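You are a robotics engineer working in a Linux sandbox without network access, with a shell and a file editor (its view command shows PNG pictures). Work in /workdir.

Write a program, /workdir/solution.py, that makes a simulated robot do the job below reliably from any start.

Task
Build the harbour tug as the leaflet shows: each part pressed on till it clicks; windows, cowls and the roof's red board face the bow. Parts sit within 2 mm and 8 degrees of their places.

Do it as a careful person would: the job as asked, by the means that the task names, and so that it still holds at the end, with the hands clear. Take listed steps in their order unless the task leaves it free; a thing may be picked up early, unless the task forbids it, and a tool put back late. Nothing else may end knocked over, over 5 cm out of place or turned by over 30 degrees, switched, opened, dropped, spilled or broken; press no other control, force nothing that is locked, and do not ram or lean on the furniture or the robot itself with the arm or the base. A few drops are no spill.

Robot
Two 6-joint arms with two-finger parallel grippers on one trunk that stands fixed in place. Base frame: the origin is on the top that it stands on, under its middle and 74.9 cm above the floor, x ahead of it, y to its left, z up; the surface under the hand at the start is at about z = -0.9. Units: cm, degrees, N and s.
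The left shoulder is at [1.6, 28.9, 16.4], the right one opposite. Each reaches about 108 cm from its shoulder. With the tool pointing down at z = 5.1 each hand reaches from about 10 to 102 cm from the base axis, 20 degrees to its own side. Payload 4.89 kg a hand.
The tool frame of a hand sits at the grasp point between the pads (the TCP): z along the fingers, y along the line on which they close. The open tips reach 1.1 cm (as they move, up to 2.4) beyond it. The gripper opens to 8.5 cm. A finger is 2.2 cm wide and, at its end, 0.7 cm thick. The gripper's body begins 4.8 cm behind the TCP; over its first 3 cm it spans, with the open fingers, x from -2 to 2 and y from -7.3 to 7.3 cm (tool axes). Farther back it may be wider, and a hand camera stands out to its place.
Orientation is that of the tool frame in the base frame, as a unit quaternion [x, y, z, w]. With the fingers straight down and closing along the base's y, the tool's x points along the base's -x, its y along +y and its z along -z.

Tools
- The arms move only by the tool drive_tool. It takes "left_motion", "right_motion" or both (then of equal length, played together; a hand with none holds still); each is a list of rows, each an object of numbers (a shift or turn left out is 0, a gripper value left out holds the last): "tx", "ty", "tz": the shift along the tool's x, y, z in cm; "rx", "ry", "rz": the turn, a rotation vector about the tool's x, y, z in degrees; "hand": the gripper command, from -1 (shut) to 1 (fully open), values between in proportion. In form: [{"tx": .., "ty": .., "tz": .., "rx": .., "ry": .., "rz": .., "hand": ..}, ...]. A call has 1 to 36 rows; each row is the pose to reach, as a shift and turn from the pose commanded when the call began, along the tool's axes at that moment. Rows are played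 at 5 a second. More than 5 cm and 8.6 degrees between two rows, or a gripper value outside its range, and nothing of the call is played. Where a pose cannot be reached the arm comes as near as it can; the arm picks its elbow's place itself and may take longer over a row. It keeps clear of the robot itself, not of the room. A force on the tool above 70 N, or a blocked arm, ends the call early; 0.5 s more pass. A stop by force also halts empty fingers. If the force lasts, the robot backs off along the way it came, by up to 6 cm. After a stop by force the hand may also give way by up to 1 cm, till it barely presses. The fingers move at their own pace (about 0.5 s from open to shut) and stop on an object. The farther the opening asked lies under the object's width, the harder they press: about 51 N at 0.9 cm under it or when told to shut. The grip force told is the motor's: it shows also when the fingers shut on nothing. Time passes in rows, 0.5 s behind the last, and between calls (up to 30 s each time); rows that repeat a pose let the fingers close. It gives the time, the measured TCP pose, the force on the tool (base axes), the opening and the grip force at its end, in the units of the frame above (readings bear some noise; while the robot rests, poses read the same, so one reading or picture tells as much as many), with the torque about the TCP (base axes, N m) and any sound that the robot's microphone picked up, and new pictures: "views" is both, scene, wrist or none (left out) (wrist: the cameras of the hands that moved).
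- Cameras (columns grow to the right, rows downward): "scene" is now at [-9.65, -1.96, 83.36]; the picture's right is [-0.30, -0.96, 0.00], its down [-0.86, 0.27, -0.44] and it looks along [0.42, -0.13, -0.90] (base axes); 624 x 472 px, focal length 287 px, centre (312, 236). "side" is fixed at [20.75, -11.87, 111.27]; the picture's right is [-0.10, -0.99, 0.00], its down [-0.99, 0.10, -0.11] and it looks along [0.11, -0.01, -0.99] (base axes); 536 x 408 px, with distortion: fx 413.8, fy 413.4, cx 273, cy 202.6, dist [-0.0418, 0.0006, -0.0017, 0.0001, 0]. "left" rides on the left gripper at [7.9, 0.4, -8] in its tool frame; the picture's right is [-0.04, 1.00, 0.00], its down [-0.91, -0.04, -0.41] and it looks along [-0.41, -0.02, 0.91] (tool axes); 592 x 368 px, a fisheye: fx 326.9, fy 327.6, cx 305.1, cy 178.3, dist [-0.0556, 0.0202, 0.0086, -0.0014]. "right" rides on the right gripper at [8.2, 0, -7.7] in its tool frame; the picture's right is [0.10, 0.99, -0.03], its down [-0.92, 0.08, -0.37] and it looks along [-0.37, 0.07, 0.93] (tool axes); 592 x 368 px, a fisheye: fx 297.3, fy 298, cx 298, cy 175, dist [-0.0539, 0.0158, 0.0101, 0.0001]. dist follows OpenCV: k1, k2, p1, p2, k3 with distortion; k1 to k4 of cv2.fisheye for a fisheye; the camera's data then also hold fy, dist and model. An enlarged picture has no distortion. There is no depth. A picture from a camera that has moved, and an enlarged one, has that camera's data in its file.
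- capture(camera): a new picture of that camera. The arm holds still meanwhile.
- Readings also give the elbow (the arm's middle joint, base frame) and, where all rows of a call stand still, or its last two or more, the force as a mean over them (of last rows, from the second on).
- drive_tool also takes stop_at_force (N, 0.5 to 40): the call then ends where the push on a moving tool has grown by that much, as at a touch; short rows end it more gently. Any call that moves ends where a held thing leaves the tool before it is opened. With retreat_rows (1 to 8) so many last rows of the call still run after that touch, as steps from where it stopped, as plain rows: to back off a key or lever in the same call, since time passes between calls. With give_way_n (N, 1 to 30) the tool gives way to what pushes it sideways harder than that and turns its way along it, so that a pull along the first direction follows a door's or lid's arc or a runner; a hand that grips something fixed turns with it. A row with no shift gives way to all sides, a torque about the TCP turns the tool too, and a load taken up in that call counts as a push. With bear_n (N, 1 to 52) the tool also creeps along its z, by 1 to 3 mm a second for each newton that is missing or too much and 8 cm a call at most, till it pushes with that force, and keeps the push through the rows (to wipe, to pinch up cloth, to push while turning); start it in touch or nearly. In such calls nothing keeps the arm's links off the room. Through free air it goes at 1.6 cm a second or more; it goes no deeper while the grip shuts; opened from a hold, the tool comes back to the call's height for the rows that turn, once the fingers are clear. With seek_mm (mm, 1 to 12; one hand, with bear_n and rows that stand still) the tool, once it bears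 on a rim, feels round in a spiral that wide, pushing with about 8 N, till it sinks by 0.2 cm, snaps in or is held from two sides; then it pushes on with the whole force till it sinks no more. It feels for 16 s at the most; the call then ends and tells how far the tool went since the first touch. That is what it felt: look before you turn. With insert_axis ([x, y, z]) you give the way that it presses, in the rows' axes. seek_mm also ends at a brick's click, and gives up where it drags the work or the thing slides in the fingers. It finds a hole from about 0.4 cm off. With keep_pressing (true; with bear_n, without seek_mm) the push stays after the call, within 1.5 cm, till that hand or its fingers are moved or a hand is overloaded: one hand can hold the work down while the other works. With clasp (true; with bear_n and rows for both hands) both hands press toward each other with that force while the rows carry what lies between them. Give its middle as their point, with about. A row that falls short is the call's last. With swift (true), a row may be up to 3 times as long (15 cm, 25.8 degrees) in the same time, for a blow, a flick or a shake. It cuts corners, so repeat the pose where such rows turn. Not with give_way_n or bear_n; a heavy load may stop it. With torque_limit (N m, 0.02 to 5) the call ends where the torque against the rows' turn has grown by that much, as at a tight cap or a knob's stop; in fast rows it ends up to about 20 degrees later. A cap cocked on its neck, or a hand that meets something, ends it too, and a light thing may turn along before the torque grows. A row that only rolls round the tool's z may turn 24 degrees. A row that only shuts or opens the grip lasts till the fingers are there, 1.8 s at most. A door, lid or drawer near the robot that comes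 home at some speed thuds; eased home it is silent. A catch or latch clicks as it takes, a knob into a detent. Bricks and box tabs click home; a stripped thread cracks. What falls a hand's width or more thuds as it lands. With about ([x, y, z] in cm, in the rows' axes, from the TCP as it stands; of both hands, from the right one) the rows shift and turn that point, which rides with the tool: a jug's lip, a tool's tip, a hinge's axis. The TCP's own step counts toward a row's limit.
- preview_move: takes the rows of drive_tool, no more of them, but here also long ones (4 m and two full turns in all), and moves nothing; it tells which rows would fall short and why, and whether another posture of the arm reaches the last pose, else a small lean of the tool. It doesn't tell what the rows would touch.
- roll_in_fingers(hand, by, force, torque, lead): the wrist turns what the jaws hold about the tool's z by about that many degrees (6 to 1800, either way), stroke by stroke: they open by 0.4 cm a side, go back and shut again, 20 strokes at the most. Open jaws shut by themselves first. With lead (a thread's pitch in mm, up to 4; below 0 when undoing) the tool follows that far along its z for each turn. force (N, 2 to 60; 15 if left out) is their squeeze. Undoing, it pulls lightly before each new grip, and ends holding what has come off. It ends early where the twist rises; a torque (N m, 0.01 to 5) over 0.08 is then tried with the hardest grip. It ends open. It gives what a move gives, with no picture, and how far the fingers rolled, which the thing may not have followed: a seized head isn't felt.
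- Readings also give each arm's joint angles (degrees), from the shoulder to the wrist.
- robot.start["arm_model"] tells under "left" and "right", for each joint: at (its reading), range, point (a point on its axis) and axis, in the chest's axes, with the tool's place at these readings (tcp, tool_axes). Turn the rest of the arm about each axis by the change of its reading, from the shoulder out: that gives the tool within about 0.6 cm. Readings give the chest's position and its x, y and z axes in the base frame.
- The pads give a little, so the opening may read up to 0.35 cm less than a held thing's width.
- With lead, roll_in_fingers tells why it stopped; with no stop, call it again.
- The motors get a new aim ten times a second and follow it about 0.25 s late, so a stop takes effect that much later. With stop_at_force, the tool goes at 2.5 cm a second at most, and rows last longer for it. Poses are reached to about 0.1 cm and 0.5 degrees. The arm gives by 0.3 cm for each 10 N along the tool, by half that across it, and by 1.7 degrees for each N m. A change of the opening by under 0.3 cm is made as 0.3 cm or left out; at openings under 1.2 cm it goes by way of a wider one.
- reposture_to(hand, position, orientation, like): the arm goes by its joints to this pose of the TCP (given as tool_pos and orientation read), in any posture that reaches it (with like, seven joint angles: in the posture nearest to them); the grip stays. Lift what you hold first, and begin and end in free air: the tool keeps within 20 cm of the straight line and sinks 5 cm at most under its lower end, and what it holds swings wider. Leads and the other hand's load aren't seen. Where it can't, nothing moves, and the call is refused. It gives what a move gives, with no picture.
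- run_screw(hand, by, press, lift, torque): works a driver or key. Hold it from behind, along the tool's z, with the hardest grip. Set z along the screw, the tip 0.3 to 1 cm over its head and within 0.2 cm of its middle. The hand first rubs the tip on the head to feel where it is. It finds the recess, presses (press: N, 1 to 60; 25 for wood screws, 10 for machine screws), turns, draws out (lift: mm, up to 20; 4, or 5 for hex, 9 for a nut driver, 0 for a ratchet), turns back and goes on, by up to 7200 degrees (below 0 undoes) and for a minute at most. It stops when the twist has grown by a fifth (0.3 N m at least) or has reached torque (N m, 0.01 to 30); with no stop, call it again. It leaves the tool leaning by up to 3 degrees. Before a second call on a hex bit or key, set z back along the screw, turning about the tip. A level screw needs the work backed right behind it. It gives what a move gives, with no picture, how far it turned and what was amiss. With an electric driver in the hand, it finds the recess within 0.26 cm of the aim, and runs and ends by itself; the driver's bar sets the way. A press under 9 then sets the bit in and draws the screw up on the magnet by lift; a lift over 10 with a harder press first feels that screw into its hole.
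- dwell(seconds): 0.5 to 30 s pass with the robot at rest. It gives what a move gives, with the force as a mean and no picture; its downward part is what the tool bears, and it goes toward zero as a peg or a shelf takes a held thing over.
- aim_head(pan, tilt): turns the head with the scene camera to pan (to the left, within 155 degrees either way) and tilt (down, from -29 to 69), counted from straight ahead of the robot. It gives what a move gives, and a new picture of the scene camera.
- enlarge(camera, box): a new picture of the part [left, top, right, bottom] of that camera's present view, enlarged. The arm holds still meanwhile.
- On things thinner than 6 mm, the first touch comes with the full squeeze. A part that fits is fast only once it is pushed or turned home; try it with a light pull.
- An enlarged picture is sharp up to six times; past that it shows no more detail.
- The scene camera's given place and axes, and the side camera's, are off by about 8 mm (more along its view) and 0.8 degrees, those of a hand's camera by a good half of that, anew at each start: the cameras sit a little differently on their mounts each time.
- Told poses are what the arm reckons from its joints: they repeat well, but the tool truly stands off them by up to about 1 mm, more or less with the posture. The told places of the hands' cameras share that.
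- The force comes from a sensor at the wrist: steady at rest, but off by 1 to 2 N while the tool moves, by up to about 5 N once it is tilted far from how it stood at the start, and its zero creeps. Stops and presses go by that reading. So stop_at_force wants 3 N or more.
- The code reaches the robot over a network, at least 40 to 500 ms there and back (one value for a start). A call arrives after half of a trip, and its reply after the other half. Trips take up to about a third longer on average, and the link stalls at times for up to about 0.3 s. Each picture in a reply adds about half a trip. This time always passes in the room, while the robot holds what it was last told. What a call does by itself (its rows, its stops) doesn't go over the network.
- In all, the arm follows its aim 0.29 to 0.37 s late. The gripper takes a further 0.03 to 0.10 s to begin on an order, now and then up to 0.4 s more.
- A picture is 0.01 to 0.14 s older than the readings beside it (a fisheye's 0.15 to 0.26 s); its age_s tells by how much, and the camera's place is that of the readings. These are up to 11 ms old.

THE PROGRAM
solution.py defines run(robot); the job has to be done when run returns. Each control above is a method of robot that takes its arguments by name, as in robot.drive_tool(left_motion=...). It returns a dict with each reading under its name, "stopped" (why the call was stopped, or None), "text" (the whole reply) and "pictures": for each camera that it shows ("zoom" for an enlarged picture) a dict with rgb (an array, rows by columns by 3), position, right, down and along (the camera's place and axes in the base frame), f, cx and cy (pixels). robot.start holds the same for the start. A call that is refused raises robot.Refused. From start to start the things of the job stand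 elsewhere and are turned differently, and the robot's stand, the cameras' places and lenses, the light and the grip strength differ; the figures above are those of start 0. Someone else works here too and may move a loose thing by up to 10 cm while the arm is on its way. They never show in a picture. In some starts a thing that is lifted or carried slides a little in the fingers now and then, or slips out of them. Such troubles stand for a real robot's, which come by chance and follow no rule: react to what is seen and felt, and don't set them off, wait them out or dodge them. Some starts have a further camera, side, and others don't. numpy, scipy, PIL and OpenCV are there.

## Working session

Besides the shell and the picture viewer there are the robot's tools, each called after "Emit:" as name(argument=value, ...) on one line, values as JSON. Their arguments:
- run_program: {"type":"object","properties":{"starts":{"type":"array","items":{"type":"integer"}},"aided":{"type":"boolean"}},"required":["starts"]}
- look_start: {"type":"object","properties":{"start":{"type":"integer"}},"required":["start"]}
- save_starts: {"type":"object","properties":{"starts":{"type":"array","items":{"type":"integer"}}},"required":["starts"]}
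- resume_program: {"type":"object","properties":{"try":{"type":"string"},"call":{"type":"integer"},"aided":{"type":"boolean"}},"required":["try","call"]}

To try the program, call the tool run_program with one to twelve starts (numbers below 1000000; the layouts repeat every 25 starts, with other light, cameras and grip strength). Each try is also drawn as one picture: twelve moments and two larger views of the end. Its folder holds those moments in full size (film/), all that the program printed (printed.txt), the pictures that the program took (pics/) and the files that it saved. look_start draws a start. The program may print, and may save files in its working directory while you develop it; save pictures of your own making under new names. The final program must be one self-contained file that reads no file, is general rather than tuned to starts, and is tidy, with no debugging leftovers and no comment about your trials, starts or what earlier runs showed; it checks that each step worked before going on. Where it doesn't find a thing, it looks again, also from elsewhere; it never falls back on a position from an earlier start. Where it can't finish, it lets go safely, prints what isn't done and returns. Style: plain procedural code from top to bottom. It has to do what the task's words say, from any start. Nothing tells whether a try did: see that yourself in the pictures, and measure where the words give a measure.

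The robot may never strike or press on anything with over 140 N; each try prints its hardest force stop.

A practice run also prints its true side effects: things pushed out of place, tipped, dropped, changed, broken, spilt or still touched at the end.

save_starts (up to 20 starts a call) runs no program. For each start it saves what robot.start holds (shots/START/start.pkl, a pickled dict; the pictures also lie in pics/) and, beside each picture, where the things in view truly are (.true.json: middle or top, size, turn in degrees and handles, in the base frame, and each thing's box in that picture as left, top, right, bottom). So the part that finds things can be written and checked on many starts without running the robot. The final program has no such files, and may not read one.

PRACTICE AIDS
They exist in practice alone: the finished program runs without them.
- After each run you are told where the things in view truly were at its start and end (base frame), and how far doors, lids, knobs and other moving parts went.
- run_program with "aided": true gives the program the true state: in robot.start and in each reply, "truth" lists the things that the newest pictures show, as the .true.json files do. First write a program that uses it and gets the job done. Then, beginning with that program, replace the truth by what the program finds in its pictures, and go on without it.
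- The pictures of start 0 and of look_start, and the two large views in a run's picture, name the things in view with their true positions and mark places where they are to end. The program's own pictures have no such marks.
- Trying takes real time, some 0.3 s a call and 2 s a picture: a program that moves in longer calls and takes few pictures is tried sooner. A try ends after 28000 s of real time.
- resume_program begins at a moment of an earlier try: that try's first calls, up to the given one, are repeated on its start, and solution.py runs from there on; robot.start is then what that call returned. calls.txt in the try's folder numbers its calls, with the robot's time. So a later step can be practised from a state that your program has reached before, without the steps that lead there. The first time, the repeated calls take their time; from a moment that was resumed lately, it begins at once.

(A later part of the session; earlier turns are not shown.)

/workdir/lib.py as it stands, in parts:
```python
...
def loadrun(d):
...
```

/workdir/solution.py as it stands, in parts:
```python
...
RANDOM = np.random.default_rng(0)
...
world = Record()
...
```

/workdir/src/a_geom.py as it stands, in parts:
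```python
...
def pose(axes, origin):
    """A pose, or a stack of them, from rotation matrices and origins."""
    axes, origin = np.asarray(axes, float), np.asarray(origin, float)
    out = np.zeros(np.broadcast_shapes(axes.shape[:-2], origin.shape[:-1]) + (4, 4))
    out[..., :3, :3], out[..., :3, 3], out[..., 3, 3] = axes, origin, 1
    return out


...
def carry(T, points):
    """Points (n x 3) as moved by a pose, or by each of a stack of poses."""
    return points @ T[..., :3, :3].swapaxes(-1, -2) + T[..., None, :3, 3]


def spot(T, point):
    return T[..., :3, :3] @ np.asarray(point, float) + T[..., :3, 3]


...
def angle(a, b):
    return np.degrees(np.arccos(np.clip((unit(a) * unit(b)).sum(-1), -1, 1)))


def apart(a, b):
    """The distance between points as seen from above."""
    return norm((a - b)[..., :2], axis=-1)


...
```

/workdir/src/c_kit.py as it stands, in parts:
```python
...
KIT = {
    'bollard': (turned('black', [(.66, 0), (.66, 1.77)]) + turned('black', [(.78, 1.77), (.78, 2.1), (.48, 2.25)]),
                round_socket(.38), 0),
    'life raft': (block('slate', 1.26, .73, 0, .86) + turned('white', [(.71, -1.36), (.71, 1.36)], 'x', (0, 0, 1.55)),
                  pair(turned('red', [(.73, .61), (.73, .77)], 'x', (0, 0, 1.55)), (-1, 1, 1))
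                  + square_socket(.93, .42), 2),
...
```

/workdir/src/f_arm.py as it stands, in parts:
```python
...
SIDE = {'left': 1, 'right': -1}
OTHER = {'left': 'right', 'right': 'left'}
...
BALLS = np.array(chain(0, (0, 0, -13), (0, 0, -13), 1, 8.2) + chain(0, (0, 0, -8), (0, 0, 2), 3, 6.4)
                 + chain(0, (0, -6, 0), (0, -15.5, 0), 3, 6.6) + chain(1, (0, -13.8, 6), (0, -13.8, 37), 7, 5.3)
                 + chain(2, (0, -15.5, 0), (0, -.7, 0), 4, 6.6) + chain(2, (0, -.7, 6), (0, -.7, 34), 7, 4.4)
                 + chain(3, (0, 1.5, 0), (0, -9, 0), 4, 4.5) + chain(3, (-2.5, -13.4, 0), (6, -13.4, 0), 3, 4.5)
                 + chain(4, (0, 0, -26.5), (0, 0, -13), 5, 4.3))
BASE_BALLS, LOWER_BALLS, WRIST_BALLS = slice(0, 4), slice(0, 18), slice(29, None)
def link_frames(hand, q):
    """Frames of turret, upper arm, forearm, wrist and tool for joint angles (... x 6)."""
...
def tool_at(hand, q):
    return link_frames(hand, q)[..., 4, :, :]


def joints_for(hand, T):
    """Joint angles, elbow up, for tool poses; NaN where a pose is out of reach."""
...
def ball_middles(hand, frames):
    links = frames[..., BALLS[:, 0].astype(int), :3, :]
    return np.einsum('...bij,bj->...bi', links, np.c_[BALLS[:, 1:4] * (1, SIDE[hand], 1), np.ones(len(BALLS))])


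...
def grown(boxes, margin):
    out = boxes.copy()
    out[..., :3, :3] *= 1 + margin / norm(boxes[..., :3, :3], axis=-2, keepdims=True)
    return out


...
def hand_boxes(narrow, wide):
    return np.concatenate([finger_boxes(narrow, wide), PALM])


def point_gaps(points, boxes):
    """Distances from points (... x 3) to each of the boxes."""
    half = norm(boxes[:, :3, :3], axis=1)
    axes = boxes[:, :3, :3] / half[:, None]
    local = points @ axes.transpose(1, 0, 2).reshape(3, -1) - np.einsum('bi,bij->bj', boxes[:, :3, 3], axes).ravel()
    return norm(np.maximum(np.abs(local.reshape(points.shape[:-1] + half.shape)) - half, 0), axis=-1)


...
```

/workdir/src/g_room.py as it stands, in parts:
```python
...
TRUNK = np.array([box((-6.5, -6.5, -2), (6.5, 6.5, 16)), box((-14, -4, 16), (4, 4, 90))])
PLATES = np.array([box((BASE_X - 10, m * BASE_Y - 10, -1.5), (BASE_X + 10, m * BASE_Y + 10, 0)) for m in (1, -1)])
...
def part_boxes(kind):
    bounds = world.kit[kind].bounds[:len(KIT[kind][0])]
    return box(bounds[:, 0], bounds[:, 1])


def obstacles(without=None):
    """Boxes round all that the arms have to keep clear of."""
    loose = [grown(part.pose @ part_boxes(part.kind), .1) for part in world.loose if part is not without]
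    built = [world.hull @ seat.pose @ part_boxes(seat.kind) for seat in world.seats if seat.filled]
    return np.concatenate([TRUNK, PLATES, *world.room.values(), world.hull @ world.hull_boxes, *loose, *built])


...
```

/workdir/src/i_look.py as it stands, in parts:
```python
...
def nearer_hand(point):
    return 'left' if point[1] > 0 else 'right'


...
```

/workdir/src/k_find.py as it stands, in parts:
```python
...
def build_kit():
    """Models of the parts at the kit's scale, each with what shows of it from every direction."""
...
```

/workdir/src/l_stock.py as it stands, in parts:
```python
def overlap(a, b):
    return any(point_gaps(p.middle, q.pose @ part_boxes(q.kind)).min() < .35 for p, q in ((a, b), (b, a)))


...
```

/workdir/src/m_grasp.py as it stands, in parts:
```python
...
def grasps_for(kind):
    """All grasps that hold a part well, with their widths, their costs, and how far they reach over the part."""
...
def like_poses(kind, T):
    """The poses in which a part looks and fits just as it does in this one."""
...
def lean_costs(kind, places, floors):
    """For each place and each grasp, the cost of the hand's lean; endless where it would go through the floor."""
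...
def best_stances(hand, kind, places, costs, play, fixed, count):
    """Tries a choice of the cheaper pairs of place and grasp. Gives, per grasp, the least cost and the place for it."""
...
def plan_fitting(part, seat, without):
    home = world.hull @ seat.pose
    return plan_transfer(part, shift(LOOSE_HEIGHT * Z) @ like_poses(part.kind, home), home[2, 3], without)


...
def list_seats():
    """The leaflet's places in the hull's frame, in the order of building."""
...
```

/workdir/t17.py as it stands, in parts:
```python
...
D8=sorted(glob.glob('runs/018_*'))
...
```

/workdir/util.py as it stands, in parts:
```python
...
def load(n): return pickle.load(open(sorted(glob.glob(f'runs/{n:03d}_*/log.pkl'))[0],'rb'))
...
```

```bash
cd /workdir && cat src/m_grasp.py; echo ------; cat t20.py; echo ------; cat t21.py; echo -----; cat lib.py; echo ------; cat dev0.py; echo -----; cat ex5.py; echo ----; cat ed.py
```

```text
# ---------------------------------------------------------------- choosing grasps
# A grasp is the tool's pose in the part's frame.

LOOSE_HEIGHT, HOVER, RELEASE_PLAY = .2, 4.5, .6


def grip_faces(model, count, axis):
    """Per width at which the jaws can close along an axis, the points at which they touch the part."""
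    faces = {}
    for number in np.argsort(-model.bounds[:count, 1, axis]):
        (colour, corners), planes = model.solids[number], np.split(model.planes, model.first_plane[1:])[number]
        corners = corners[corners[:, axis] > corners[:, axis].max() - .005]
        low, high = corners.min(0), corners.max(0)
        points = np.array(list(product(*(np.linspace(a, b, int(min((b - a) / .07, 24)) + 1) for a, b in zip(low, high)))))
        points = points[(points @ planes[:, :3].T + planes[:, 3]).max(1) < .008]
        if colour != 'peg' and np.ptp(points, axis=0).max() > .3 and .55 < high[axis] < 3.3:
            width = next((w for w in faces if w - 2 * high[axis] < .12), 2 * high[axis])
            faces[width] = np.vstack([faces.get(width, points[:0]), points])
    return faces


@lru_cache(maxsize=1)
def grasps_for(kind):
    """All grasps that hold a part well, with their widths, their costs, and how far they reach over the part."""
    model, found = world.kit[kind], []
    for axis in (1, 0) if KIT[kind][2] else (1,):
        for (width, contact), pitch in product(grip_faces(model, len(KIT[kind][0]), axis).items(), np.arange(0, 360, 7.5)):
            frame = turn(Z, 90 * (1 - axis)) @ turn(Y, pitch)
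            (u, _, v), (su, sy, sv) = carry(inv(frame), contact).T, carry(inv(frame), model.skin).T
            sides = (u.max() + u.min()) / 2 + np.linspace(-1, 1, 15) * (np.ptp(u) / 2 + .8)
            tips = np.arange(v.min() + .3, v.max() + 1.6, .08)
            aside, behind = np.abs(u - sides[:, None]), tips[:, None] - v
            hold = 0
            for margin in (.45, .05, .22):
                across, along = aside < PAD_HALF - margin, (behind > margin) & (behind < PAD_LENGTH - 1)
                n, mu, mv, square = ((across * w) @ along.T for w in (1., u, v, u * u + v * v))
                mu, mv, square = np.array([mu, mv, square]) / np.maximum(n, 1)
                hold += (n > 1) * (.3 + np.sqrt(np.clip(square - mu * mu - mv * mv, 0, .5))) / 3
            aside, behind, wide = np.abs(su - sides[:, None]), tips[:, None] - sv, np.abs(sy) > width / 2 + .045
            blocked = sum(np.float32((aside < a) & which) @ np.float32(behind > b).T for a, b, which in
                          ((PAD_HALF + .12, -.12, wide), (2.3, PAD_LENGTH - .4, wide), (2.6, 6.6, True), (11, 9, True)))
            i, j = np.nonzero((n > 2) & (blocked == 0))
            G = frame @ shift(np.c_[sides[i], 0 * i, tips[j] - tip_reach(width)])
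            lever = apart(carry(frame, np.c_[mu[i, j], 0 * i, mv[i, j]]), 0)
            cost = -3 * hold[i, j] + .3 * lever + .25 * np.abs(mu[i, j] - sides[i]) + .03 * width + .03 * (tips[j] - v.min())
            found += [(G @ turn(Z, flip), 0 * cost + width, cost, tips[j] - sv.min()) for flip in (0, 180)]
    return Record(**dict(zip(('pose', 'width', 'cost', 'depth'), map(np.concatenate, zip(*found)))))


def like_poses(kind, T):
    """The poses in which a part looks and fits just as it does in this one."""
    symmetry = KIT[kind][2]
    if symmetry:
        return T @ turn(Z, np.arange(0, 360, 360 / symmetry))
    rolls = np.arange(0, 360, 15) if abs(T[2, 2]) > .85 else np.array([0, -10, 10, -22, 22])
    return T @ turn(Z, np.degrees(np.arctan2(T[2, 1], T[2, 0])) + rolls)


def tip_drop(up, width):
    """How far the lowest corner of the fingers lies under the grasp point; up is given in the tool's axes."""
    return PAD_HALF * np.abs(up[..., 0]) + (width / 2 + .78) * np.abs(up[..., 1]) - tip_reach(width) * up[..., 2]


def lean_costs(kind, places, floors):
    """For each place and each grasp, the cost of the hand's lean; endless where it would go through the floor."""
    grasps = grasps_for(kind)
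    up = np.einsum('vi,nij->vnj', np.float32(places[:, 2]), np.float32(grasps.pose))
    clear = (up[..., 3] - tip_drop(up, np.float32(grasps.width)) > np.reshape(floors, (-1, 1)) + .07) & (up[..., 2] < -.15)
    clear &= up[..., 3] + 10.4 * up[..., 0] - 7 * up[..., 2] > world.board[2, 3]
    return np.where(clear, 2 * np.square(1 + up[..., 2]) + .8 * np.abs(up[..., 0]) + 2 * np.abs(up[..., 1]), np.inf)


def stance_costs(hand, kind, places, chosen, play, fixed):
    """The cost of holding a part at each place with the grasp chosen for it, coming from above and drawing back along the tool."""
    grasps = grasps_for(kind)
    T, widths, back = places @ grasps.pose[chosen], grasps.width[chosen], np.minimum(grasps.depth[chosen], HOVER) + .7
    q = joints_for(hand, T)
    limits = np.minimum(q - JOINT_RANGE[:, 0], JOINT_RANGE[:, 1] - q).min(1)
    costs = np.nan_to_num(np.maximum(1 - limits / 15, 0) + ((q[:, 4] - 90) / 75) ** 4 + np.maximum(1 - q[:, 2] / 50, 0), nan=np.inf)
    ways = [T] + [way for share in (.3, 1) for way in (shift(share * HOVER * Z) @ T, T @ shift(-share * back[:, None] * Z))]
    for width, way in product(np.unique(widths), ways):
        k = np.flatnonzero((widths == width) & np.isfinite(costs))
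        if len(k):
            along = joints_for(hand, way[k])
            load = np.concatenate([finger_boxes(width, width + play), grown(PALM, .4)])
            gaps = clearance(hand, along, load, fixed, .3)
            own = box_gaps(inv(places[k]) @ way[k], finger_boxes(width + play, width + play), part_boxes(kind), .1)
            free = (gaps > .06) & (own > .05) & (np.abs(along - q[k]).max(1) < 30)
            costs[k] += np.where(free, .6 * (.3 - gaps), np.inf)
    return costs


def best_stances(hand, kind, places, costs, play, fixed, count):
    """Tries a choice of the cheaper pairs of place and grasp. Gives, per grasp, the least cost and the place for it."""
    place, grasp = np.nonzero(np.isfinite(costs))
    rank = np.argsort(np.argsort(costs[place, grasp]))
    k = np.argsort((rank + 30) * RANDOM.random(len(rank)))[:count]
    tried = np.full_like(costs, np.inf)
    if len(k):
        tried[place[k], grasp[k]] = costs[place[k], grasp[k]] + stance_costs(hand, kind, places[place[k]], grasp[k], play, fixed)
    return tried.min(0), tried.argmin(0)


def plan_transfer(part, targets, floors, without, target_costs=0, hands=tuple(SIDE)):
    """The best way to take a loose part to one of the target poses in one grasp, if there is any."""
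    kind, grasps, fixed = part.kind, grasps_for(part.kind), obstacles(without)
    sources = like_poses(kind, part.pose)[:1 if KIT[kind][2] else None]
    taking = lean_costs(kind, sources, carry(part.pose, world.kit[kind].corners)[:, 2].min())
    putting = lean_costs(kind, targets, floors) + np.float32(np.reshape(target_costs, (-1, 1)))
    least = putting.min(0)
    taking += grasps.cost + least
    putting -= np.where(np.isfinite(least), least, 0)
    for play, count in ((1.2, 400), (.55, 3000)):
        plans = []
        for hand in hands:
            costs, source = best_stances(hand, kind, sources, taking, play, fixed, count)
            costs, target = best_stances(hand, kind, targets, putting + costs, RELEASE_PLAY, fixed, count)
            k = costs.argmin()
            if np.isfinite(costs[k]):
                plans.append(Record(hand=hand, source=sources[source[k]], target=targets[target[k]], play=play, grasp=grasps.pose[k],
                                    width=grasps.width[k], depth=grasps.depth[k], cost=costs[k] + .3 * (hand != nearer_hand(part.middle))))
        if plans:
            return min(plans, key=lambda plan: plan.cost)
    return None


def plan_fitting(part, seat, without):
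    home = world.hull @ seat.pose
    return plan_transfer(part, shift(LOOSE_HEIGHT * Z) @ like_poses(part.kind, home), home[2, 3], without)


def free_spots(kind, near, without):
    """Level places with room around them, the best first."""
    spots = carry(world.bench, np.array(list(product(range(-16, 20, 2), range(-40, 41, 2), [0.]))))
    ring = carry(turn(Z, np.arange(0, 360, 45)), (world.kit[kind].radius + 1) * X[None])
    floors = floor_height((spots + ring).reshape(-1, 3)).reshape(8, -1)
    spots[:, 2] = floors[0]
    fixed = obstacles(without)
    fixed = fixed[(carry(fixed, CORNERS)[..., 2].max(1) > carry(world.board, CORNERS)[:, 2].max() + .05)]
    room = point_gaps(spots + .5 * Z, np.concatenate([fixed, PLATES])).min(1) - world.kit[kind].radius
    merit = np.where((np.ptp(floors, axis=0) < .01) & (room > 1), np.minimum(room, 7) - .05 * apart(spots, near), -np.inf)
    best = []
    while len(best) < 3 and np.isfinite(merit.max()):
        best.append(spots[merit.argmax()])
        merit[apart(spots, best[-1]) < 12] = -np.inf
    return best


def resting_places(kind, point):
    """Poses in which a part can be laid down at a point, with the cost of taking it from there to its seat."""
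    model = world.kit[kind]
    onward = (lean_costs(kind, model.rests, 0) + lean_costs(kind, shift([LOOSE_HEIGHT * Z]), 0) + grasps_for(kind).cost).min(1)
    onward = np.minimum(onward, 3 + angle(model.rests[:, 2, :3], Z) / 30) + .6 * spot(model.rests, model.middle)[:, 2]
    good = np.argsort(onward)[:5]
    places = shift(point) @ turn(Z, np.arange(0, 360, 45))[:, None] @ model.rests[good]
    return places.reshape(-1, 4, 4), np.tile(onward[good], 8)


def plan_detour(part, seat):
    """A way to lay a part down elsewhere, so that it can be grasped anew."""
    for point in free_spots(part.kind, part.middle, part):
        places, costs = resting_places(part.kind, point)
        plan = plan_transfer(part, places, point[2], part, costs)
        if plan:
            return plan
    raise Trouble(f'there is no way to grasp the {part.kind}')


def list_seats():
    """The leaflet's places in the hull's frame, in the order of building."""
    seats, bases = [], {'hull': None}
    for kind, base, offset in sum(LEAFLET, []):
        under = bases[base].pose if bases[base] else np.eye(4)
        seats.append(Record(kind=kind, pose=under @ shift(np.multiply(offset, world.scale)), filled=False))
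        bases[kind] = seats[-1]
    return seats


------
from t17 import *
for di in eval(sys.argv[1]):
    loadrun(D8[di]); build_kit(); grasps_for.cache_clear()
    if len(sys.argv)>2: print(time.time()-t,{k:(len(g.cost),np.unique(g.width).round(2).tolist()) for k,g in world.grasps.items()})
    world.seats=list_seats(); world.loose=[]
    for f in pickle.load(open(f'/tmp/ins{di}.pkl','rb'))[0]:
        if not any(overlap(f,p) for p in world.loose): world.loose.append(f)
    out=[]; t=time.time()
    for s in world.seats:
        C=[p for p in world.loose if p.kind==s.kind]
        if C:
            p=min(C,key=lambda p:apart(p.middle,spot(world.hull,s.pose[:3,3]))); pl=plan_fitting(p,s,p); tag=''
            if not pl:
                try: pl=plan_detour(p,s); tag='DETOUR(%d>%d)'%(angle(p.pose[:3,2],Z),angle(pl.target[:3,2],Z))
                except Trouble: tag='FAIL'
            if pl:
                a,b=pl.source@pl.grasp,pl.target@pl.grasp
                tag+='%s %d/%d%s c%.1f%s'%(pl.hand[0],angle(a[:3,2],-Z),angle(b[:3,2],-Z),'v' if b[2,0]<-.1 else '',pl.cost,'!'*(pl.play<1))
            out.append(s.kind[:5]+':'+tag); world.loose=[x for x in world.loose if x is not p]
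        s.filled=True
    print(di,round(time.time()-t),' | '.join(out),flush=True)
------
from t17 import *
loadrun(D8[0]); build_kit(); world.seats=list_seats(); world.loose=[]
for f in pickle.load(open(f'/tmp/ins0.pkl','rb'))[0]:
    c=carry(f.pose,world.kit[f.kind].corners); print(f.kind,(c[:,2]-floor_height(c)).min().round(2),floor_height(c).max().round(2),end='; ')
print()
for di in range(8):
    loadrun(D8[di]); build_kit(); R=[]
    for f in pickle.load(open(f'/tmp/ins{di}.pkl','rb'))[0]:
        c=carry(f.pose,world.kit[f.kind].corners); R.append(((c[:,2]-floor_height(c)).min(),floor_height(c).max()>world.board[2,3]))
    R=np.array(R); print(di,round(world.scale,3),[(np.median(R[R[:,1]==k,0]).round(2),R[R[:,1]==k,0].std().round(2)) for k in(0,1)])
-----
import sys,pickle,glob,json,time
import util as U
def loadsrc(upto='z'):
    for f in sorted(glob.glob('src/[a-%s]_*.py'%upto)): exec(compile(open(f).read(),f,'exec'),globals())
loadsrc()
np.set_printoptions(suppress=True,linewidth=200,precision=3)
def mkview(p): return Record(rgb=p['rgb'],f=p['f'],centre=np.array([p['cx'],p['cy']])-.5,pose=U.campose(p),blurs={})
def draw(m,T,v,sz=250,pad=1.15):
    t=trace(m,T,v,.1,most=3000); c=pixels(v,spot(T,m.middle)); r=m.radius*v.f/norm(v.pose[:3,3]-T[:3,3])*pad
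    k=sz/(2*r); im=cv2.warpAffine(v.rgb,np.array([[k,0,sz/2-c[0]*k],[0,k,sz/2-c[1]*k]]),(sz,sz),flags=cv2.INTER_CUBIC)
    if t:
        for a in ((t.at-c)*k+sz/2).round().astype(int):
            if 0<=a.min() and a.max()<sz: im[a[1],a[0]]=(0,255,255)
    return im
def loadrun(d):
    D=pickle.load(open(d+'/log.pkl','rb')); V=[]
    for p in D['log']:
        v=Record(**p); v.blurs={}
        if v.rgb.ndim<3: v.rgb=cv2.imdecode(v.rgb,1)
        v.pose=v.told@D['mount_error'][v.hand]; V.append(v)
    world.__dict__.update({k:x for k,x in D.items() if k!='log'}); set_scale(D['scale'])
    if '018_' in d:
        dz=shift((world.hull[2,3]-world.bench[2,3])*Z); world.bench=dz@world.bench; world.board=dz@world.board; world.room={k:dz@b for k,b in world.room.items()}
    return V
def prep(d):
    V=loadrun(d)
    for v in V:
        if not hasattr(v,'joints'): v.joints=getattr(v,'q',None) or {v.hand:joints_for(v.hand,v.tool)}
    world.bench=shift(world.hull[:3,3])@turn(Z,np.degrees(np.arctan(world.hull[1,1]/world.hull[0,1])))
    world.grey={h:peg_grey([v for v in V[1:13] if v.hand==h]) for h in SIDE}; world.tints=dict(TINTS)
    world.seats=[Record(kind=k,filled=False) for s in LEAFLET for k,_,_ in s]; world.loose=[]; world.room.pop('rest',0)
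    return V[13:-1 if '015' in d else -3]
NAMES={'towing winch':'winch','engine hatch':'hatch','anchor windlass':'windlass','wheelhouse roof':'roof','signal mast':'mast','roof beacon':'beacon','smokestack crown':'crown','cowl ventilator':'cowl'}
def truth(s):
    out={}
    for f in glob.glob(f'shots/{s%25}/pics/*.true.json'):
        for t in json.load(open(f))['things']: out[tuple(t['centre'])]=dict(t,kind=NAMES.get(t['name'],t['name']))
    return list(out.values())
DS=['runs/016_start0']+[f'runs/015_start{s}' for s in(2,4,20)]+sorted(glob.glob('runs/017_*'))
import resource
resource.setrlimit(resource.RLIMIT_AS,(2500000000,)*2)
------
import pickle,time,sys
np.set_printoptions(suppress=True,precision=2,linewidth=250)
OUT=[]; LOG=[]
def P(*a):
    if not OUT: OUT.append(open('out.txt','w'))
    print(*a,file=OUT[0],flush=True)
def stack():
    f=sys._getframe(2); n=[]
    while f:
        if f.f_code.co_name not in ('run','<module>','drive','wrapped','_run_code','_run_module_code','run_path','_run_module_as_main'): n.append(f.f_code.co_name)
        f=f.f_back
    return '<'.join(n[:3])
class Spy:
    def __init__(s,r): s.r=r; s.start=r.start; s.Refused=r.Refused; s.n=0
    def __getattr__(s,name):
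        def call(**k):
            r=getattr(s.r,name)(**k); s.n+=1
            if name=='drive_tool':
                h='left' if 'left_motion' in k else 'right'
                extra=[l.replace("the force on the tool changed by as much as was asked; the commanded pose now lies on the row's line, as far along as the tool got",'FORCE') for l in r['text'].split('\n') if not l.startswith(('left_','right_','chest','head','time_s','left joints','right joints','stops so far'))]
                P(' #%d'%s.n,r['time_s'],stack(),h[0],len(k[h+'_motion']),r[h+'_tool_pos'],'F',r[h+'_force'],'w',r[h+'_width'],*extra)
            return r
        return call
_ph=photograph
def photograph(hand,target,radius):
    v=_ph(hand,target,radius); v.n=len(LOG); d=dict(vars(v)); d.update(blurs={},target=target,tag=stack(),rgb=cv2.imencode('.webp',v.rgb,[cv2.IMWRITE_WEBP_QUALITY,101])[1],q={h:joints(h) for h in SIDE}); LOG.append(d)
    P('photo',v.n,d['tag'],hand,target,v.pose[:3,3],joints(hand).round(),'cpu',round(time.process_time())); return v
def dump():
    pickle.dump(dict(log=LOG,**{k:v for k,v in vars(world).items() if k not in('robot','reading','kit') and not k.endswith('_model')}),open('log.pkl','wb'))
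-----
def start_up(robot):
    vars(world).update(robot=robot,reading=robot.start,clicks=0,held=None,loose=[],seats=[],rest={},grey={},tints=dict(TINTS),hull=shift((32,0,4))@turn(Z,-90))
    world.mount={h:inv(tool(h))@camera_pose(robot.start['pictures'][h]) for h in SIDE}
    world.mount_error={h:np.eye(4) for h in SIDE}
    set_scale(.98)
    world.room={'bench':shift((30,0,4))@bench_boxes(12),'leaflet':leaflet_boxes(np.array([49,40,0.]),np.array([49,-42,0.])),'clutter':box((0,-70,-2),(70,70,9))[None]}
    draw_back(); find_hull('left')
    bench=world.bench=shift(world.hull[:3,3])@turn(Z,np.degrees(np.arctan(world.hull[1,1]/world.hull[0,1])))
    world.room.update(bench=bench@bench_boxes(0),leaflet=bench@leaflet_boxes(np.array([20,28,-5.]),np.array([20,-29,-5.])),clutter=bench@box((-30,42,-5),(40,80,4))[None])
    choose_rests(); calibrate(); build_kit()
    world.seats=[Record(kind=k,filled=False) for s in LEAFLET for k,_,_ in s]
def run(robot):
    try:
        start_up(Spy(robot)); survey(0); world.first=list(world.loose); world.insp=[]
        print(len(world.loose),'sightings')
        for p in sorted(world.loose,key=lambda p:p.middle[1]):
            views,size=[],world.kit[p.kind].radius; hand=nearer_hand(p.middle)
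            for tilt in (25,30)+(37,)*(p.kind=='wheelhouse'):
                v=look(hand,p.middle,size+3.5,18+size,tilt,views); views+=[v] if v else []
            world.insp.append((p,[v.n for v in views]))
    finally:
        dump()
----
def sub(f,*pairs):
    import glob
    f=(glob.glob('src/'+f+'_*.py') or [f])[0]; s=open(f).read()
    for a,b in zip(pairs[::2],pairs[1::2]):
        if isinstance(a,tuple): i=s.index(a[0]); a=s[i:s.index(a[1],i) if a[1] else None]
        assert s.count(a)==1,(f,s.count(a),a); s=s.replace(a,b)
    open(f,'w').write(s)
def ed(*pairs):
    import glob
    S={f:open(f).read() for f in glob.glob('src/*.py')}
    for a,b in zip(pairs[::2],pairs[1::2]):
        k=a[0] if isinstance(a,tuple) else a; F=[f for f in S for _ in range(S[f].count(k))]
        assert len(F)==1,(F,a); s=S[F[0]]; i=s.index(k)
        j=i+len(k) if k is a else s.index(a[1],i) if a[1] else len(s)
        S[F[0]]=s[:i]+b+s[j:]
    for f in S: open(f,'w').write(S[f])
```

```bash
cd /workdir && cat t17.py; echo ----; cat mock.py; echo -----; cat ex4.py | head -150; ls runs; ls start0/pics; ls runs/018_start36
```

```text
from lib import *
import lib; lib.DBG=1
D8=sorted(glob.glob('runs/018_*'))
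def trueof(tr,p):
    t=min(tr,key=lambda t:apart(np.array(t['centre']),p.middle)); return t if apart(np.array(t['centre']),p.middle)<1.0 else None
if __name__=='__main__':
  for di in eval(sys.argv[1]):
    d=D8[di]; V=loadrun(d); world.tints={**TINTS,'wood':world.tints['wood'],'table':world.tints['table']}; build_kit(); tr=[t for t in truth(int(d.split('start')[1])) if t['kind'] in KIT]; t0=time.time(); R=[]; bad=[]; ims=[]
    if 0: print(di,d,'survey missed',[t['kind'] for t in tr if not any(trueof([t],p) and p.kind==t['kind'] for p in world.first)],[p.kind[0] for p in world.first if p.kind in('cowl','red light','green light')],'false',[(p.kind[:5],int(p.belief*100)) for p in world.first if p.kind not in('cowl','red light','green light') and not(trueof(tr,p) and trueof(tr,p)['kind']==p.kind)])
    for k,(p,ns) in enumerate(world.insp):
        W=[V[n] for n in ns]; world.loose=list(world.first)
        if len(W)<2 or p.belief<.3 and not trueof(tr,p): continue
        review(W,p.middle,3); F=[f for f in world.loose if f.checked]; t=trueof(tr,p)
        want=t['kind'] if t else p.kind if p.kind in('cowl','red light','green light') and p.belief>.35 else None
        for f in F:
            tt=trueof(tr,f); f.true=tt; f.ok=bool(tt and tt['kind']==f.kind or not tt and f.kind in('cowl','red light','green light')); f.k=k; R.append(f)
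            if f.kind=='wheelhouse' and f.ok: print('wh',window_match(f.pose,W))
            if f.ok and (f.support<.62 or tt and abs(tt['tilt']-angle(f.pose[:3,2],Z))>5): bad.append((k,'weak',f.kind)); ims+=[draw(world.kit[f.kind],f.pose,v,130,1.3) for v in W[:2]]
            if not f.ok: bad.append((k,'false',f.kind,tt and tt['kind'],int(f.votes*100),int(f.support*100))); ims+=[draw(world.kit[f.kind],f.pose,v,130,1.3) for v in W[:2]]
        if want and not any(f.kind==want for f in F): bad.append((k,'lost',want)); ims+=[draw(world.kit[p.kind],p.pose,v,130,1.3) for v in W[:2]]
        for v in W: v.votes=v.tints=v.strange=None; v.blurs={}
    print('   ',di,round(time.time()-t0),bad,flush=True); pickle.dump((R,ims),open(f'/tmp/ins{di}.pkl','wb'))
----
from lib import *
import lib
class Mock:
    class Refused(Exception): pass
    def __init__(s,n):
        s.start=pickle.load(open(f'shots/{n%25}/start.pkl','rb')); s.r={k:v for k,v in s.start.items() if k!='pictures'}; s.r.update(text='',stopped=None); s.calls=0
    def put(s,h,q):
        T=tool_at(h,q); s.r[h+'_tool_pos']=T[:3,3]; s.r[h+'_orientation']=Rotation.from_matrix(T[:3,:3]).as_quat(); s.r[h+'_joint angles']=np.insert(q,2,0)
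    def drive_tool(s,**k):
        h='left' if 'left_motion' in k else 'right'; rows=k[h+'_motion']; s.calls+=1; s.r=dict(s.r)
        T0=pose(Rotation.from_quat(s.r[h+'_orientation']).as_matrix(),s.r[h+'_tool_pos'])
        V=np.array([[0]*6]+[[r[a] for a in('tx','ty','tz','rx','ry','rz')] for r in rows]); T=T0@pose(Rotation.from_rotvec(V[:,3:],degrees=True).as_matrix(),V[:,:3]); D=inv(T[:-1])@T[1:]
        assert norm(D[:,:3,3],axis=1).max()<5 and norm(rotation_vector(D),axis=1).max()<8.6 and len(rows)<=36
        q=joints_for(h,T[-1]); assert np.isfinite(q).all(),T[-1]
        s.put(h,q); s.r['time_s']+=.5+.2*len(rows)
        if 'hand' in rows[0]: s.r[h+'_width']=(rows[0]['hand']+1)/2*8.53
        return s.r
def setup(n):
    robot=Mock(n)
    world.__dict__.update(robot=robot,reading=robot.start,clicks=0,held=None,loose=[],seats=[],rest={},hull=shift((32,0,4))@turn(Z,-90),tag='hull')
    world.mount={h:inv(tool(h))@camera_pose(robot.start['pictures'][h]) for h in SIDE}
    world.mount_error={h:np.eye(4) for h in SIDE}
    set_scale(.98)
-----
def run(robot):
    global adjust,fit_pegs
    robot=Spy(robot); _ad,_fe=adjust,fit_pegs
    def adjust(m,t,g):
        _ad(m,t,g); h=m[-1].view.hand; P('  adj',world.hull[:3,3],round(world.scale,4),world.mount_error[h][:3,3],rotation_vector(world.mount_error[h]),t)
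    def fit_pegs(*a):
        T,s=_fe(*a); P('  fit',round(s,2),T[:3,3]-world.hull[:3,3]); return T,s
    world.__dict__.update(robot=robot,reading=robot.start,clicks=0,held=None,loose=[],seats=[],rest={},hull=shift((32,0,4))@turn(Z,-90),tag='hull')
    world.mount={h:inv(tool(h))@camera_pose(robot.start['pictures'][h]) for h in SIDE}
    world.mount_error={h:np.eye(4) for h in SIDE}
    set_scale(.98)
    try:
        world.room={'bench':shift((30,0,4))@bench_boxes(12),'leaflet':leaflet_boxes(np.array([49,40,0.]),np.array([49,-42,0.])),'rest':box((0,-70,-2),(70,70,9))[None]}
        draw_back(); find_hull('left')
        bench=shift(world.hull[:3,3])@turn(Z,np.degrees(np.arctan(world.hull[1,1]/world.hull[0,1])))
        world.room.update(bench=bench@bench_boxes(0),leaflet=bench@leaflet_boxes(np.array([20,28,-5.]),np.array([20,-29,-5.])),rest=bench@box((-30,42,-5),(40,80,4))[None])
        choose_rests(); P('rests',world.rest,tool('left')[:3,3],tool('right')[:3,3])
        world.tag='cal'; calibrate()
        world.tag='survey'
        for k,y in enumerate((-45,-22.5,0,22.5,45)):
            for x in (-21,2,25)[::1-2*(k%2)]:
                t=spot(bench,(x,y,-4.5)); 
                if not look(nearer_hand(t),t,14,44): P('no view',t)
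        world.tag='leaflet'
        t=spot(bench,(30,0,8)); use('left'); q=joints_for('left',np.array([shift(spot(bench,(x,y,z)))@turn(Y,-a)@DOWN for x,z,a in((-3,26,42),(0,30,35),(3,32,30)) for y in (0,8,-8,14)])); travel('left',q[np.argmax(clearance('left',q,load_boxes('left'),obstacles()))]); photograph('left',t,23); [photograph('left',spot(bench,(30,y,8)),13) for y in (11,-11)]
    finally:
        dump()
002_start1
004_start0
005_start0
006_start0
006_start1
006_start2
006_start4
006_start5
006_start9
007_start0
008_start0
009_start0
010_start0
011_start0
012_start0
013_start0
014_start0
015_start0
015_start2
015_start20
015_start4
016_start0
017_start26
017_start28
017_start30
017_start31
017_start32
017_start33
017_start34
017_start35
018_start36
018_start37
018_start38
018_start39
018_start41
018_start42
018_start57
018_start60
000_left.json
000_left.png
000_right.json
000_right.png
000_scene.json
000_scene.png
000_side.json
000_side.png
calls.txt
film
film.png
log.pkl
out.txt
pics
printed.txt
solution.py
```

View /workdir/start0/pics/000_scene.png

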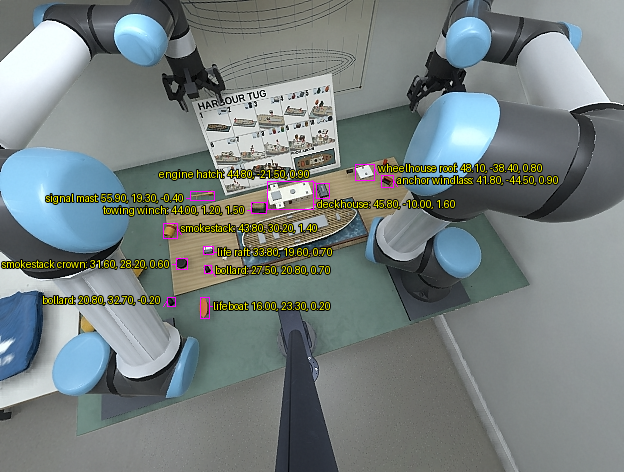

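```bash
cd /workdir && export OMP_NUM_THREADS=1 && ls /tmp/ins*.pkl && mkdir -p keep && cp /tmp/ins*.pkl keep/ && cat > t22.py <<'E'
from t17 import *
import lib
for di in eval(sys.argv[1]):
    loadrun(D8[di]); build_kit(); grasps_for.cache_clear()
    world.seats=list_seats(); world.loose=[]
    for f in pickle.load(open(f'keep/ins{di}.pkl','rb'))[0]:
        if not any(overlap(f,p) for p in world.loose): world.loose.append(f)
    print(di,'hull',world.hull[:3,3].round(1),np.degrees(np.arctan2(world.hull[1,0],world.hull[0,0])).round(),len(world.loose))
    for s in world.seats:
        C=[p for p in world.loose if p.kind==s.kind]
        if C:
            p=min(C,key=lambda p:apart(p.middle,spot(world.hull,s.pose[:3,3]))); pl=plan_fitting(p,s,p)
            if not pl:
                kind=p.kind; g=grasps_for(kind); sources=like_poses(kind,p.pose)[:1 if KIT[kind][2] else None]
                taking=lean_costs(kind,sources,carry(p.pose,world.kit[kind].corners)[:,2].min())+g.cost
                hand=nearer_hand(p.middle); res={}
                loose=[grown(x.pose@part_boxes(x.kind),.1) for x in world.loose if x is not p]
                groups={'none':TRUNK[:1],'plates':PLATES,**world.room,'hull':world.hull@world.hull_boxes,'loose':np.concatenate(loose+[TRUNK[:1]]),'all':obstacles(p)}
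                for n,f in groups.items():
                    res[n]=tuple(int(np.isfinite(best_stances(h,kind,sources,taking,.55,f,600)[0]).sum()) for h in (hand,OTHER[hand]))
                near=sorted((round(float(apart(x.middle,p.middle)),1),x.kind) for x in world.loose if x is not p)[:1]
                print('  ',kind,p.middle.round(1),'tilt',angle(p.pose[:3,2],Z).round(),near,{k:v for k,v in res.items() if k in('none','all') or v[0]<.7*res['none'][0] or v[1]<.7*res['none'][1]},flush=True)
            world.loose=[x for x in world.loose if x is not p]
        s.filled=True
E
(python t22.py '[0,1,2,3]' > /tmp/o1 2>&1 &) ; python t22.py '[4,5,6,7]' > /tmp/o2 2>&1; sleep 10; cat /tmp/o1 /tmp/o2
```

```text
/tmp/ins0.pkl
/tmp/ins1.pkl
/tmp/ins2.pkl
/tmp/ins3.pkl
/tmp/ins4.pkl
/tmp/ins5.pkl
/tmp/ins6.pkl
/tmp/ins7.pkl
0 hull [28.5  8.   3.9] -90.0 20
   bollard [20.3 53.1 -0.2] tilt 88.0 [(11.1, 'mast')] {'none': (63, 0), 'bench': (40, 0), 'clutter': (19, 0), 'all': (8, 0)}
   life raft [ 51.9 -18.   -0.2] tilt 90.0 [(10.1, 'wheelhouse')] {'none': (600, 592), 'leaflet': (126, 113), 'all': (56, 66)}
   cowl [18.5 25.5  0.3] tilt 71.0 [(22.3, 'cowl')] {'none': (19, 1), 'bench': (18, 0), 'board': (23, 0), 'hull': (3, 0), 'all': (0, 0)}
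   mast [31.4 54.5 -0.4] tilt 93.0 [(86.6, 'beacon')] {'none': (489, 0), 'board': (322, 0), 'all': (301, 0)}
1 hull [29.2  0.   4.2] -90.0 19
   bollard [28.4 34.2  0.8] tilt 87.0 [(10.3, 'lifeboat')] {'none': (168, 27), 'board': (77, 19), 'all': (97, 0)}
   smokestack [17.1 33.7  0.7] tilt 90.0 [(16.8, 'mast')] {'none': (0, 0), 'all': (0, 0)}
2 hull [28.5 -6.1  4.5] -96.0 19
   bollard [ 14.9 -23.1   0.4] tilt 88.0 [(8.7, 'windlass')] {'none': (63, 17), 'bench': (46, 0), 'board': (43, 0), 'hull': (39, 0), 'loose': (63, 5), 'all': (33, 0)}
   life raft [48.  10.1  1.2] tilt 90.0 [(10.9, 'smokestack')] {'none': (594, 267), 'all': (470, 219)}
   windlass [ 15.9 -31.7   0.8] tilt 126.0 [(13.9, 'beacon')] {'none': (24, 0), 'bench': (6, 0), 'board': (11, 0), 'hull': (14, 0), 'loose': (16, 0), 'all': (3, 0)}
   smokestack [55.5 18.1  1.1] tilt 90.0 [(27.2, 'crown')] {'none': (417, 428), 'leaflet': (124, 142), 'all': (137, 133)}
   mast [26.9 41.8  0.2] tilt 93.0 [(84.7, 'beacon')] {'none': (276, 272), 'all': (249, 61)}
3 hull [31.4  2.9  4.3] -84.0 20
   bollard [18.4 33.9  0.1] tilt 88.0 [(5.1, 'life raft')] {'none': (41, 0), 'plates': (24, 0), 'bench': (10, 0), 'hull': (11, 0), 'loose': (17, 0), 'all': (7, 0)}
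   life raft [23.2 35.4  0.9] tilt 90.0 [(12.3, 'hatch')] {'none': (106, 25), 'bench': (97, 16), 'board': (93, 12), 'loose': (90, 2), 'all': (74, 2)}
   cowl [19.3 16.5  0.1] tilt 89.0 [(33.6, 'crown')] {'none': (396, 136), 'hull': (130, 3), 'all': (120, 7)}
   green light [ 57.1 -19.2   0.1] tilt 88.0 [(18.0, 'wheelhouse')] {'none': (501, 460), 'leaflet': (34, 7), 'all': (18, 5)}
   crown [17.7 50.  -0. ] tilt 1.0 [(33.9, 'mast')] {'none': (13, 1), 'plates': (5, 0), 'bench': (9, 0), 'clutter': (1, 1), 'board': (4, 0), 'hull': (9, 1), 'loose': (4, 0), 'all': (0, 0)}
4 hull [31.7 -2.8  4.2] -86.0 20
   windlass [ 39.8 -47.5   0.4] tilt 101.0 [(7.8, 'roof')] {'none': (488, 0), 'board': (78, 0), 'all': (71, 0)}
   beacon [ 20.1 -31.    0.1] tilt 89.0 [] {'none': (52, 7), 'plates': (49, 4), 'bench': (19, 9), 'leaflet': (49, 3), 'board': (9, 0), 'all': (18, 0)}
5 hull [31.1 -2.3  3.9] -90.0 20
   bollard [ 32.3 -34.2   0.6] tilt 88.0 [(5.4, 'wheelhouse')] {'none': (515, 244), 'loose': (39, 31), 'all': (38, 0)}
   beacon [ 52.9 -34.9   0. ] tilt 137.0 [] {'none': (487, 356), 'board': (44, 17), 'all': (35, 21)}
6 hull [ 28.9 -11.6   4.4] -89.0 20
   life raft [ 44.6 -40.8   1.2] tilt 91.0 [(6.9, 'beacon')] {'none': (531, 180), 'all': (496, 100)}
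   windlass [ 29.6 -37.3   1.4] tilt 102.0 [(6.0, 'green light')] {'none': (258, 18), 'all': (228, 0)}
   cowl [45.4  7.9  1.1] tilt 91.0 [(23.2, 'cowl')] {'none': (597, 560), 'all': (477, 444)}
   red light [ 23.6 -49.6   1.2] tilt 89.0 [(6.4, 'roof')] {'none': (137, 0), 'all': (102, 0)}
   smokestack [14.8 31.7  1. ] tilt 90.0 [(3.4, 'mast')] {'none': (0, 0), 'all': (0, 0)}
   mast [17.2 34.1  0.1] tilt 93.0 [(74.3, 'beacon')] {'none': (0, 0), 'all': (0, 0)}
7 hull [30.8  4.7  4.5] -97.0 20
   bollard [49.4 46.   0.3] tilt 88.0 [(4.4, 'smokestack')] {'none': (508, 0), 'loose': (35, 0), 'all': (15, 0)}
   life raft [20.   8.3  0.3] tilt 90.0 [(26.0, 'deckhouse')] {'none': (498, 495), 'all': (423, 371)}
   life raft [ 28.3 -27.9   1.1] tilt 91.0 [(9.3, 'green light')] {'none': (357, 564), 'all': (315, 100)}
   windlass [ 49.5 -28.6   0.4] tilt 102.0 [(18.1, 'red light')] {'none': (590, 541), 'leaflet': (408, 347), 'board': (144, 113), 'all': (64, 57)}
   cowl [32.2 46.1  0.8] tilt 70.0 [(5.4, 'mast')] {'none': (364, 6), 'all': (223, 0)}
   green light [ 20.4 -22.9   1.1] tilt 88.0 [(13.0, 'roof')] {'none': (240, 67), 'bench': (37, 35), 'board': (247, 43), 'hull': (209, 24), 'all': (20, 18)}
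   beacon [ 32.3 -40.    0.2] tilt 90.0 [] {'none': (327, 478), 'bench': (138, 358), 'all': (136, 55)}
```

```bash
cd /workdir && export OMP_NUM_THREADS=1 && cat > t23.py <<'E'
from t17 import *
import lib
for di,kind,xy in [(1,'smokestack',(17,33.7)),(6,'smokestack',(14.8,31.7)),(6,'mast',(17,34)),(3,'crown',(17.7,50)),(0,'cowl',(18.5,25.5)),(2,'windlass',(15.9,-31.7))]:
    loadrun(D8[di]); build_kit(); grasps_for.cache_clear(); world.seats=list_seats(); world.loose=[]
    p=min((f for f in pickle.load(open(f'keep/ins{di}.pkl','rb'))[0] if f.kind==kind),key=lambda f:norm(f.middle[:2]-xy))
    g=grasps_for(kind); sources=like_poses(kind,p.pose)[:1 if KIT[kind][2] else None]
    taking=lean_costs(kind,sources,carry(p.pose,world.kit[kind].corners)[:,2].min())+g.cost
    a,b=np.nonzero(np.isfinite(taking)); k=RANDOM.permutation(len(a))[:4000]; T=sources[a[k]]@g.pose[b[k]]
    print(di,kind,p.middle,p.pose[:3,2],len(a),'rest',{h:(world.rest[h].round(),tool_at(h,world.rest[h])[:3,3].round()) for h in SIDE})
    for hand in SIDE:
        q=joints_for(hand,T); ok=np.isfinite(q[:,0]); q=q[ok]
        if not len(q): print('  ',hand,'no ik'); continue
        frames=link_frames(hand,q); middles,radii=ball_middles(hand,frames),BALLS[:,4]; other=ball_middles(OTHER[hand],link_frames(OTHER[hand],world.rest[OTHER[hand]]))
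        load=hand_boxes(g.width[b[k[0]]],g.width[b[k[0]]]+.55); fixed=np.concatenate([TRUNK,world.room['bench']])
        G={}
        G['fixed']=(point_gaps(middles[:,7:],fixed).min(2)-radii[7:]-1).min(1)
        G['other']=(norm(middles[:,7:,None]-other,axis=3)-radii-radii[7:,None]-3).min((1,2))
        G['self']=((norm(middles[:,WRIST_BALLS,None]-middles[:,None,LOWER_BALLS],axis=3)-radii[LOWER_BALLS]).min(2)-radii[WRIST_BALLS]).min(1)-2.3
        loc=(middles[:,:25]-frames[:,4,None,:3,3])@frames[:,4,:3,:3]; G['handself']=(point_gaps(loc,load).min(2)-radii[:25]-1.7).min(1)
        loc=(other-frames[:,4,None,:3,3])@frames[:,4,:3,:3]; G['handother']=(point_gaps(loc,load).min(2)-radii-1.7).min(1)
        al=np.min(list(G.values()),0); j=al.argmax()
        print('  ',hand,'ik',len(q),{k:int((v>.06).sum()) for k,v in G.items()},'best',{k:round(float(v[j]),1) for k,v in G.items()},q[j].round(),angle(frames[j,4,:3,2],-Z).round())
E
python t23.py
```

```text
1 smokestack [17.085 33.735  0.672] [-0.734 -0.679 -0.001] 14375 rest {'left': (array([-36., -14., 106.,  92.,  90., -36.]), array([45., 54., 32.])), 'right': (array([ -2., -14., 106.,  92.,  90.,  -2.]), array([ 45., -30.,  32.]))}
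   left ik 1329 {'fixed': 1287, 'other': 1329, 'self': 1134, 'handself': 258, 'handother': 1329} best {'fixed': 2.0, 'other': 44.3, 'self': 9.4, 'handself': 2.0, 'handother': 53.9} [-35.  19. 141.  91.  91.  23.] 69.0
   right ik 3007 {'fixed': 0, 'other': 213, 'self': 3007, 'handself': 3007, 'handother': 0} best {'fixed': -1.7, 'other': 0.7, 'self': 24.0, 'handself': 12.7, 'handother': -1.6} [  64.   76.   15.   50.   68. -171.] 46.0
6 smokestack [14.809 31.747  0.98 ] [-0.838 -0.545  0.   ] 13251 rest {'left': (array([-36., -14., 106.,  92.,  90., -36.]), array([45., 54., 32.])), 'right': (array([-36., -14., 106.,  92.,  90., -36.]), array([ 45., -54.,  32.]))}
   left ik 1393 {'fixed': 1356, 'other': 1393, 'self': 1133, 'handself': 171, 'handother': 1393} best {'fixed': 2.1, 'other': 42.8, 'self': 8.3, 'handself': 1.4, 'handother': 50.8} [-25.  17. 143.  90.  91.  23.] 69.0
   right ik 3383 {'fixed': 152, 'other': 426, 'self': 3383, 'handself': 3383, 'handother': 0} best {'fixed': -1.4, 'other': -0.0, 'self': 23.7, 'handself': 14.3, 'handother': -1.8} [  63.   67.   34.   62.   63. -164.] 46.0
6 mast [17.23  34.13   0.076] [ 0.998 -0.045 -0.05 ] 3768 rest {'left': (array([-36., -14., 106.,  92.,  90., -36.]), array([45., 54., 32.])), 'right': (array([-36., -14., 106.,  92.,  90., -36.]), array([ 45., -54.,  32.]))}
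   left ik 842 {'fixed': 807, 'other': 842, 'self': 760, 'handself': 30, 'handother': 842} best {'fixed': 3.0, 'other': 36.5, 'self': 9.4, 'handself': 0.4, 'handother': 48.7} [ -8.  14. 142.  94. 100.  -5.] 63.0
   right ik 3627 {'fixed': 233, 'other': 273, 'self': 3627, 'handself': 3627, 'handother': 0} best {'fixed': 0.0, 'other': 4.6, 'self': 24.2, 'handself': 17.4, 'handother': -1.6} [56. 72. 37. 42. 33. 19.] 78.0
3 crown [17.732 49.969 -0.027] [-0.008  0.015  1.   ] 51952 rest {'left': (array([-36., -14., 106.,  92.,  90., -36.]), array([45., 54., 32.])), 'right': (array([ -2., -14., 106.,  92.,  90.,  -2.]), array([ 45., -30.,  32.]))}
   left ik 653 {'fixed': 586, 'other': 653, 'self': 612, 'handself': 442, 'handother': 653} best {'fixed': 7.6, 'other': 44.3, 'self': 5.8, 'handself': 3.5, 'handother': 66.1} [-58.  -5. 150. 110. 107. 155.] 38.0
   right ik 1307 {'fixed': 16, 'other': 53, 'self': 1307, 'handself': 1307, 'handother': 76} best {'fixed': 1.3, 'other': 3.6, 'self': 23.6, 'handself': 20.8, 'handother': 1.6} [ 59.  72.  46. 117.  23.  89.] 67.0
0 cowl [18.519 25.466  0.25 ] [ 0.941 -0.107  0.32 ] 4580 rest {'left': (array([-36., -14., 106.,  92.,  90., -36.]), array([45., 54., 32.])), 'right': (array([ -2., -14., 106.,  92.,  90.,  -2.]), array([ 45., -30.,  32.]))}
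   left ik 2040 {'fixed': 1719, 'other': 2040, 'self': 1994, 'handself': 1874, 'handother': 2040} best {'fixed': 6.8, 'other': 37.3, 'self': 11.7, 'handself': 5.5, 'handother': 38.9} [  9.   7. 139.  97.  88.   2.] 49.0
   right ik 3604 {'fixed': 2347, 'other': 1373, 'self': 3604, 'handself': 3604, 'handother': 1326} best {'fixed': 1.4, 'other': 8.8, 'self': 23.7, 'handself': 15.6, 'handother': 4.4} [ 49.  59.  63.  62.  39. -65.] 71.0
2 windlass [ 15.902 -31.704   0.816] [-0.808  0.083 -0.583] 9547 rest {'left': (array([-36., -14., 106.,  92.,  90., -36.]), array([45., 54., 32.])), 'right': (array([-36., -14., 106.,  92.,  90., -36.]), array([ 45., -54.,  32.]))}
   left ik 3764 {'fixed': 552, 'other': 621, 'self': 3764, 'handself': 3764, 'handother': 17} best {'fixed': 0.6, 'other': 5.9, 'self': 24.6, 'handself': 15.8, 'handother': 0.2} [56. 78. 23. 31. 42. 15.] 77.0
   right ik 1181 {'fixed': 1125, 'other': 1181, 'self': 1127, 'handself': 649, 'handother': 1181} best {'fixed': 5.3, 'other': 34.4, 'self': 9.9, 'handself': 4.7, 'handother': 46.2} [ -5.   7. 142.  95.  90. -89.] 54.0
```

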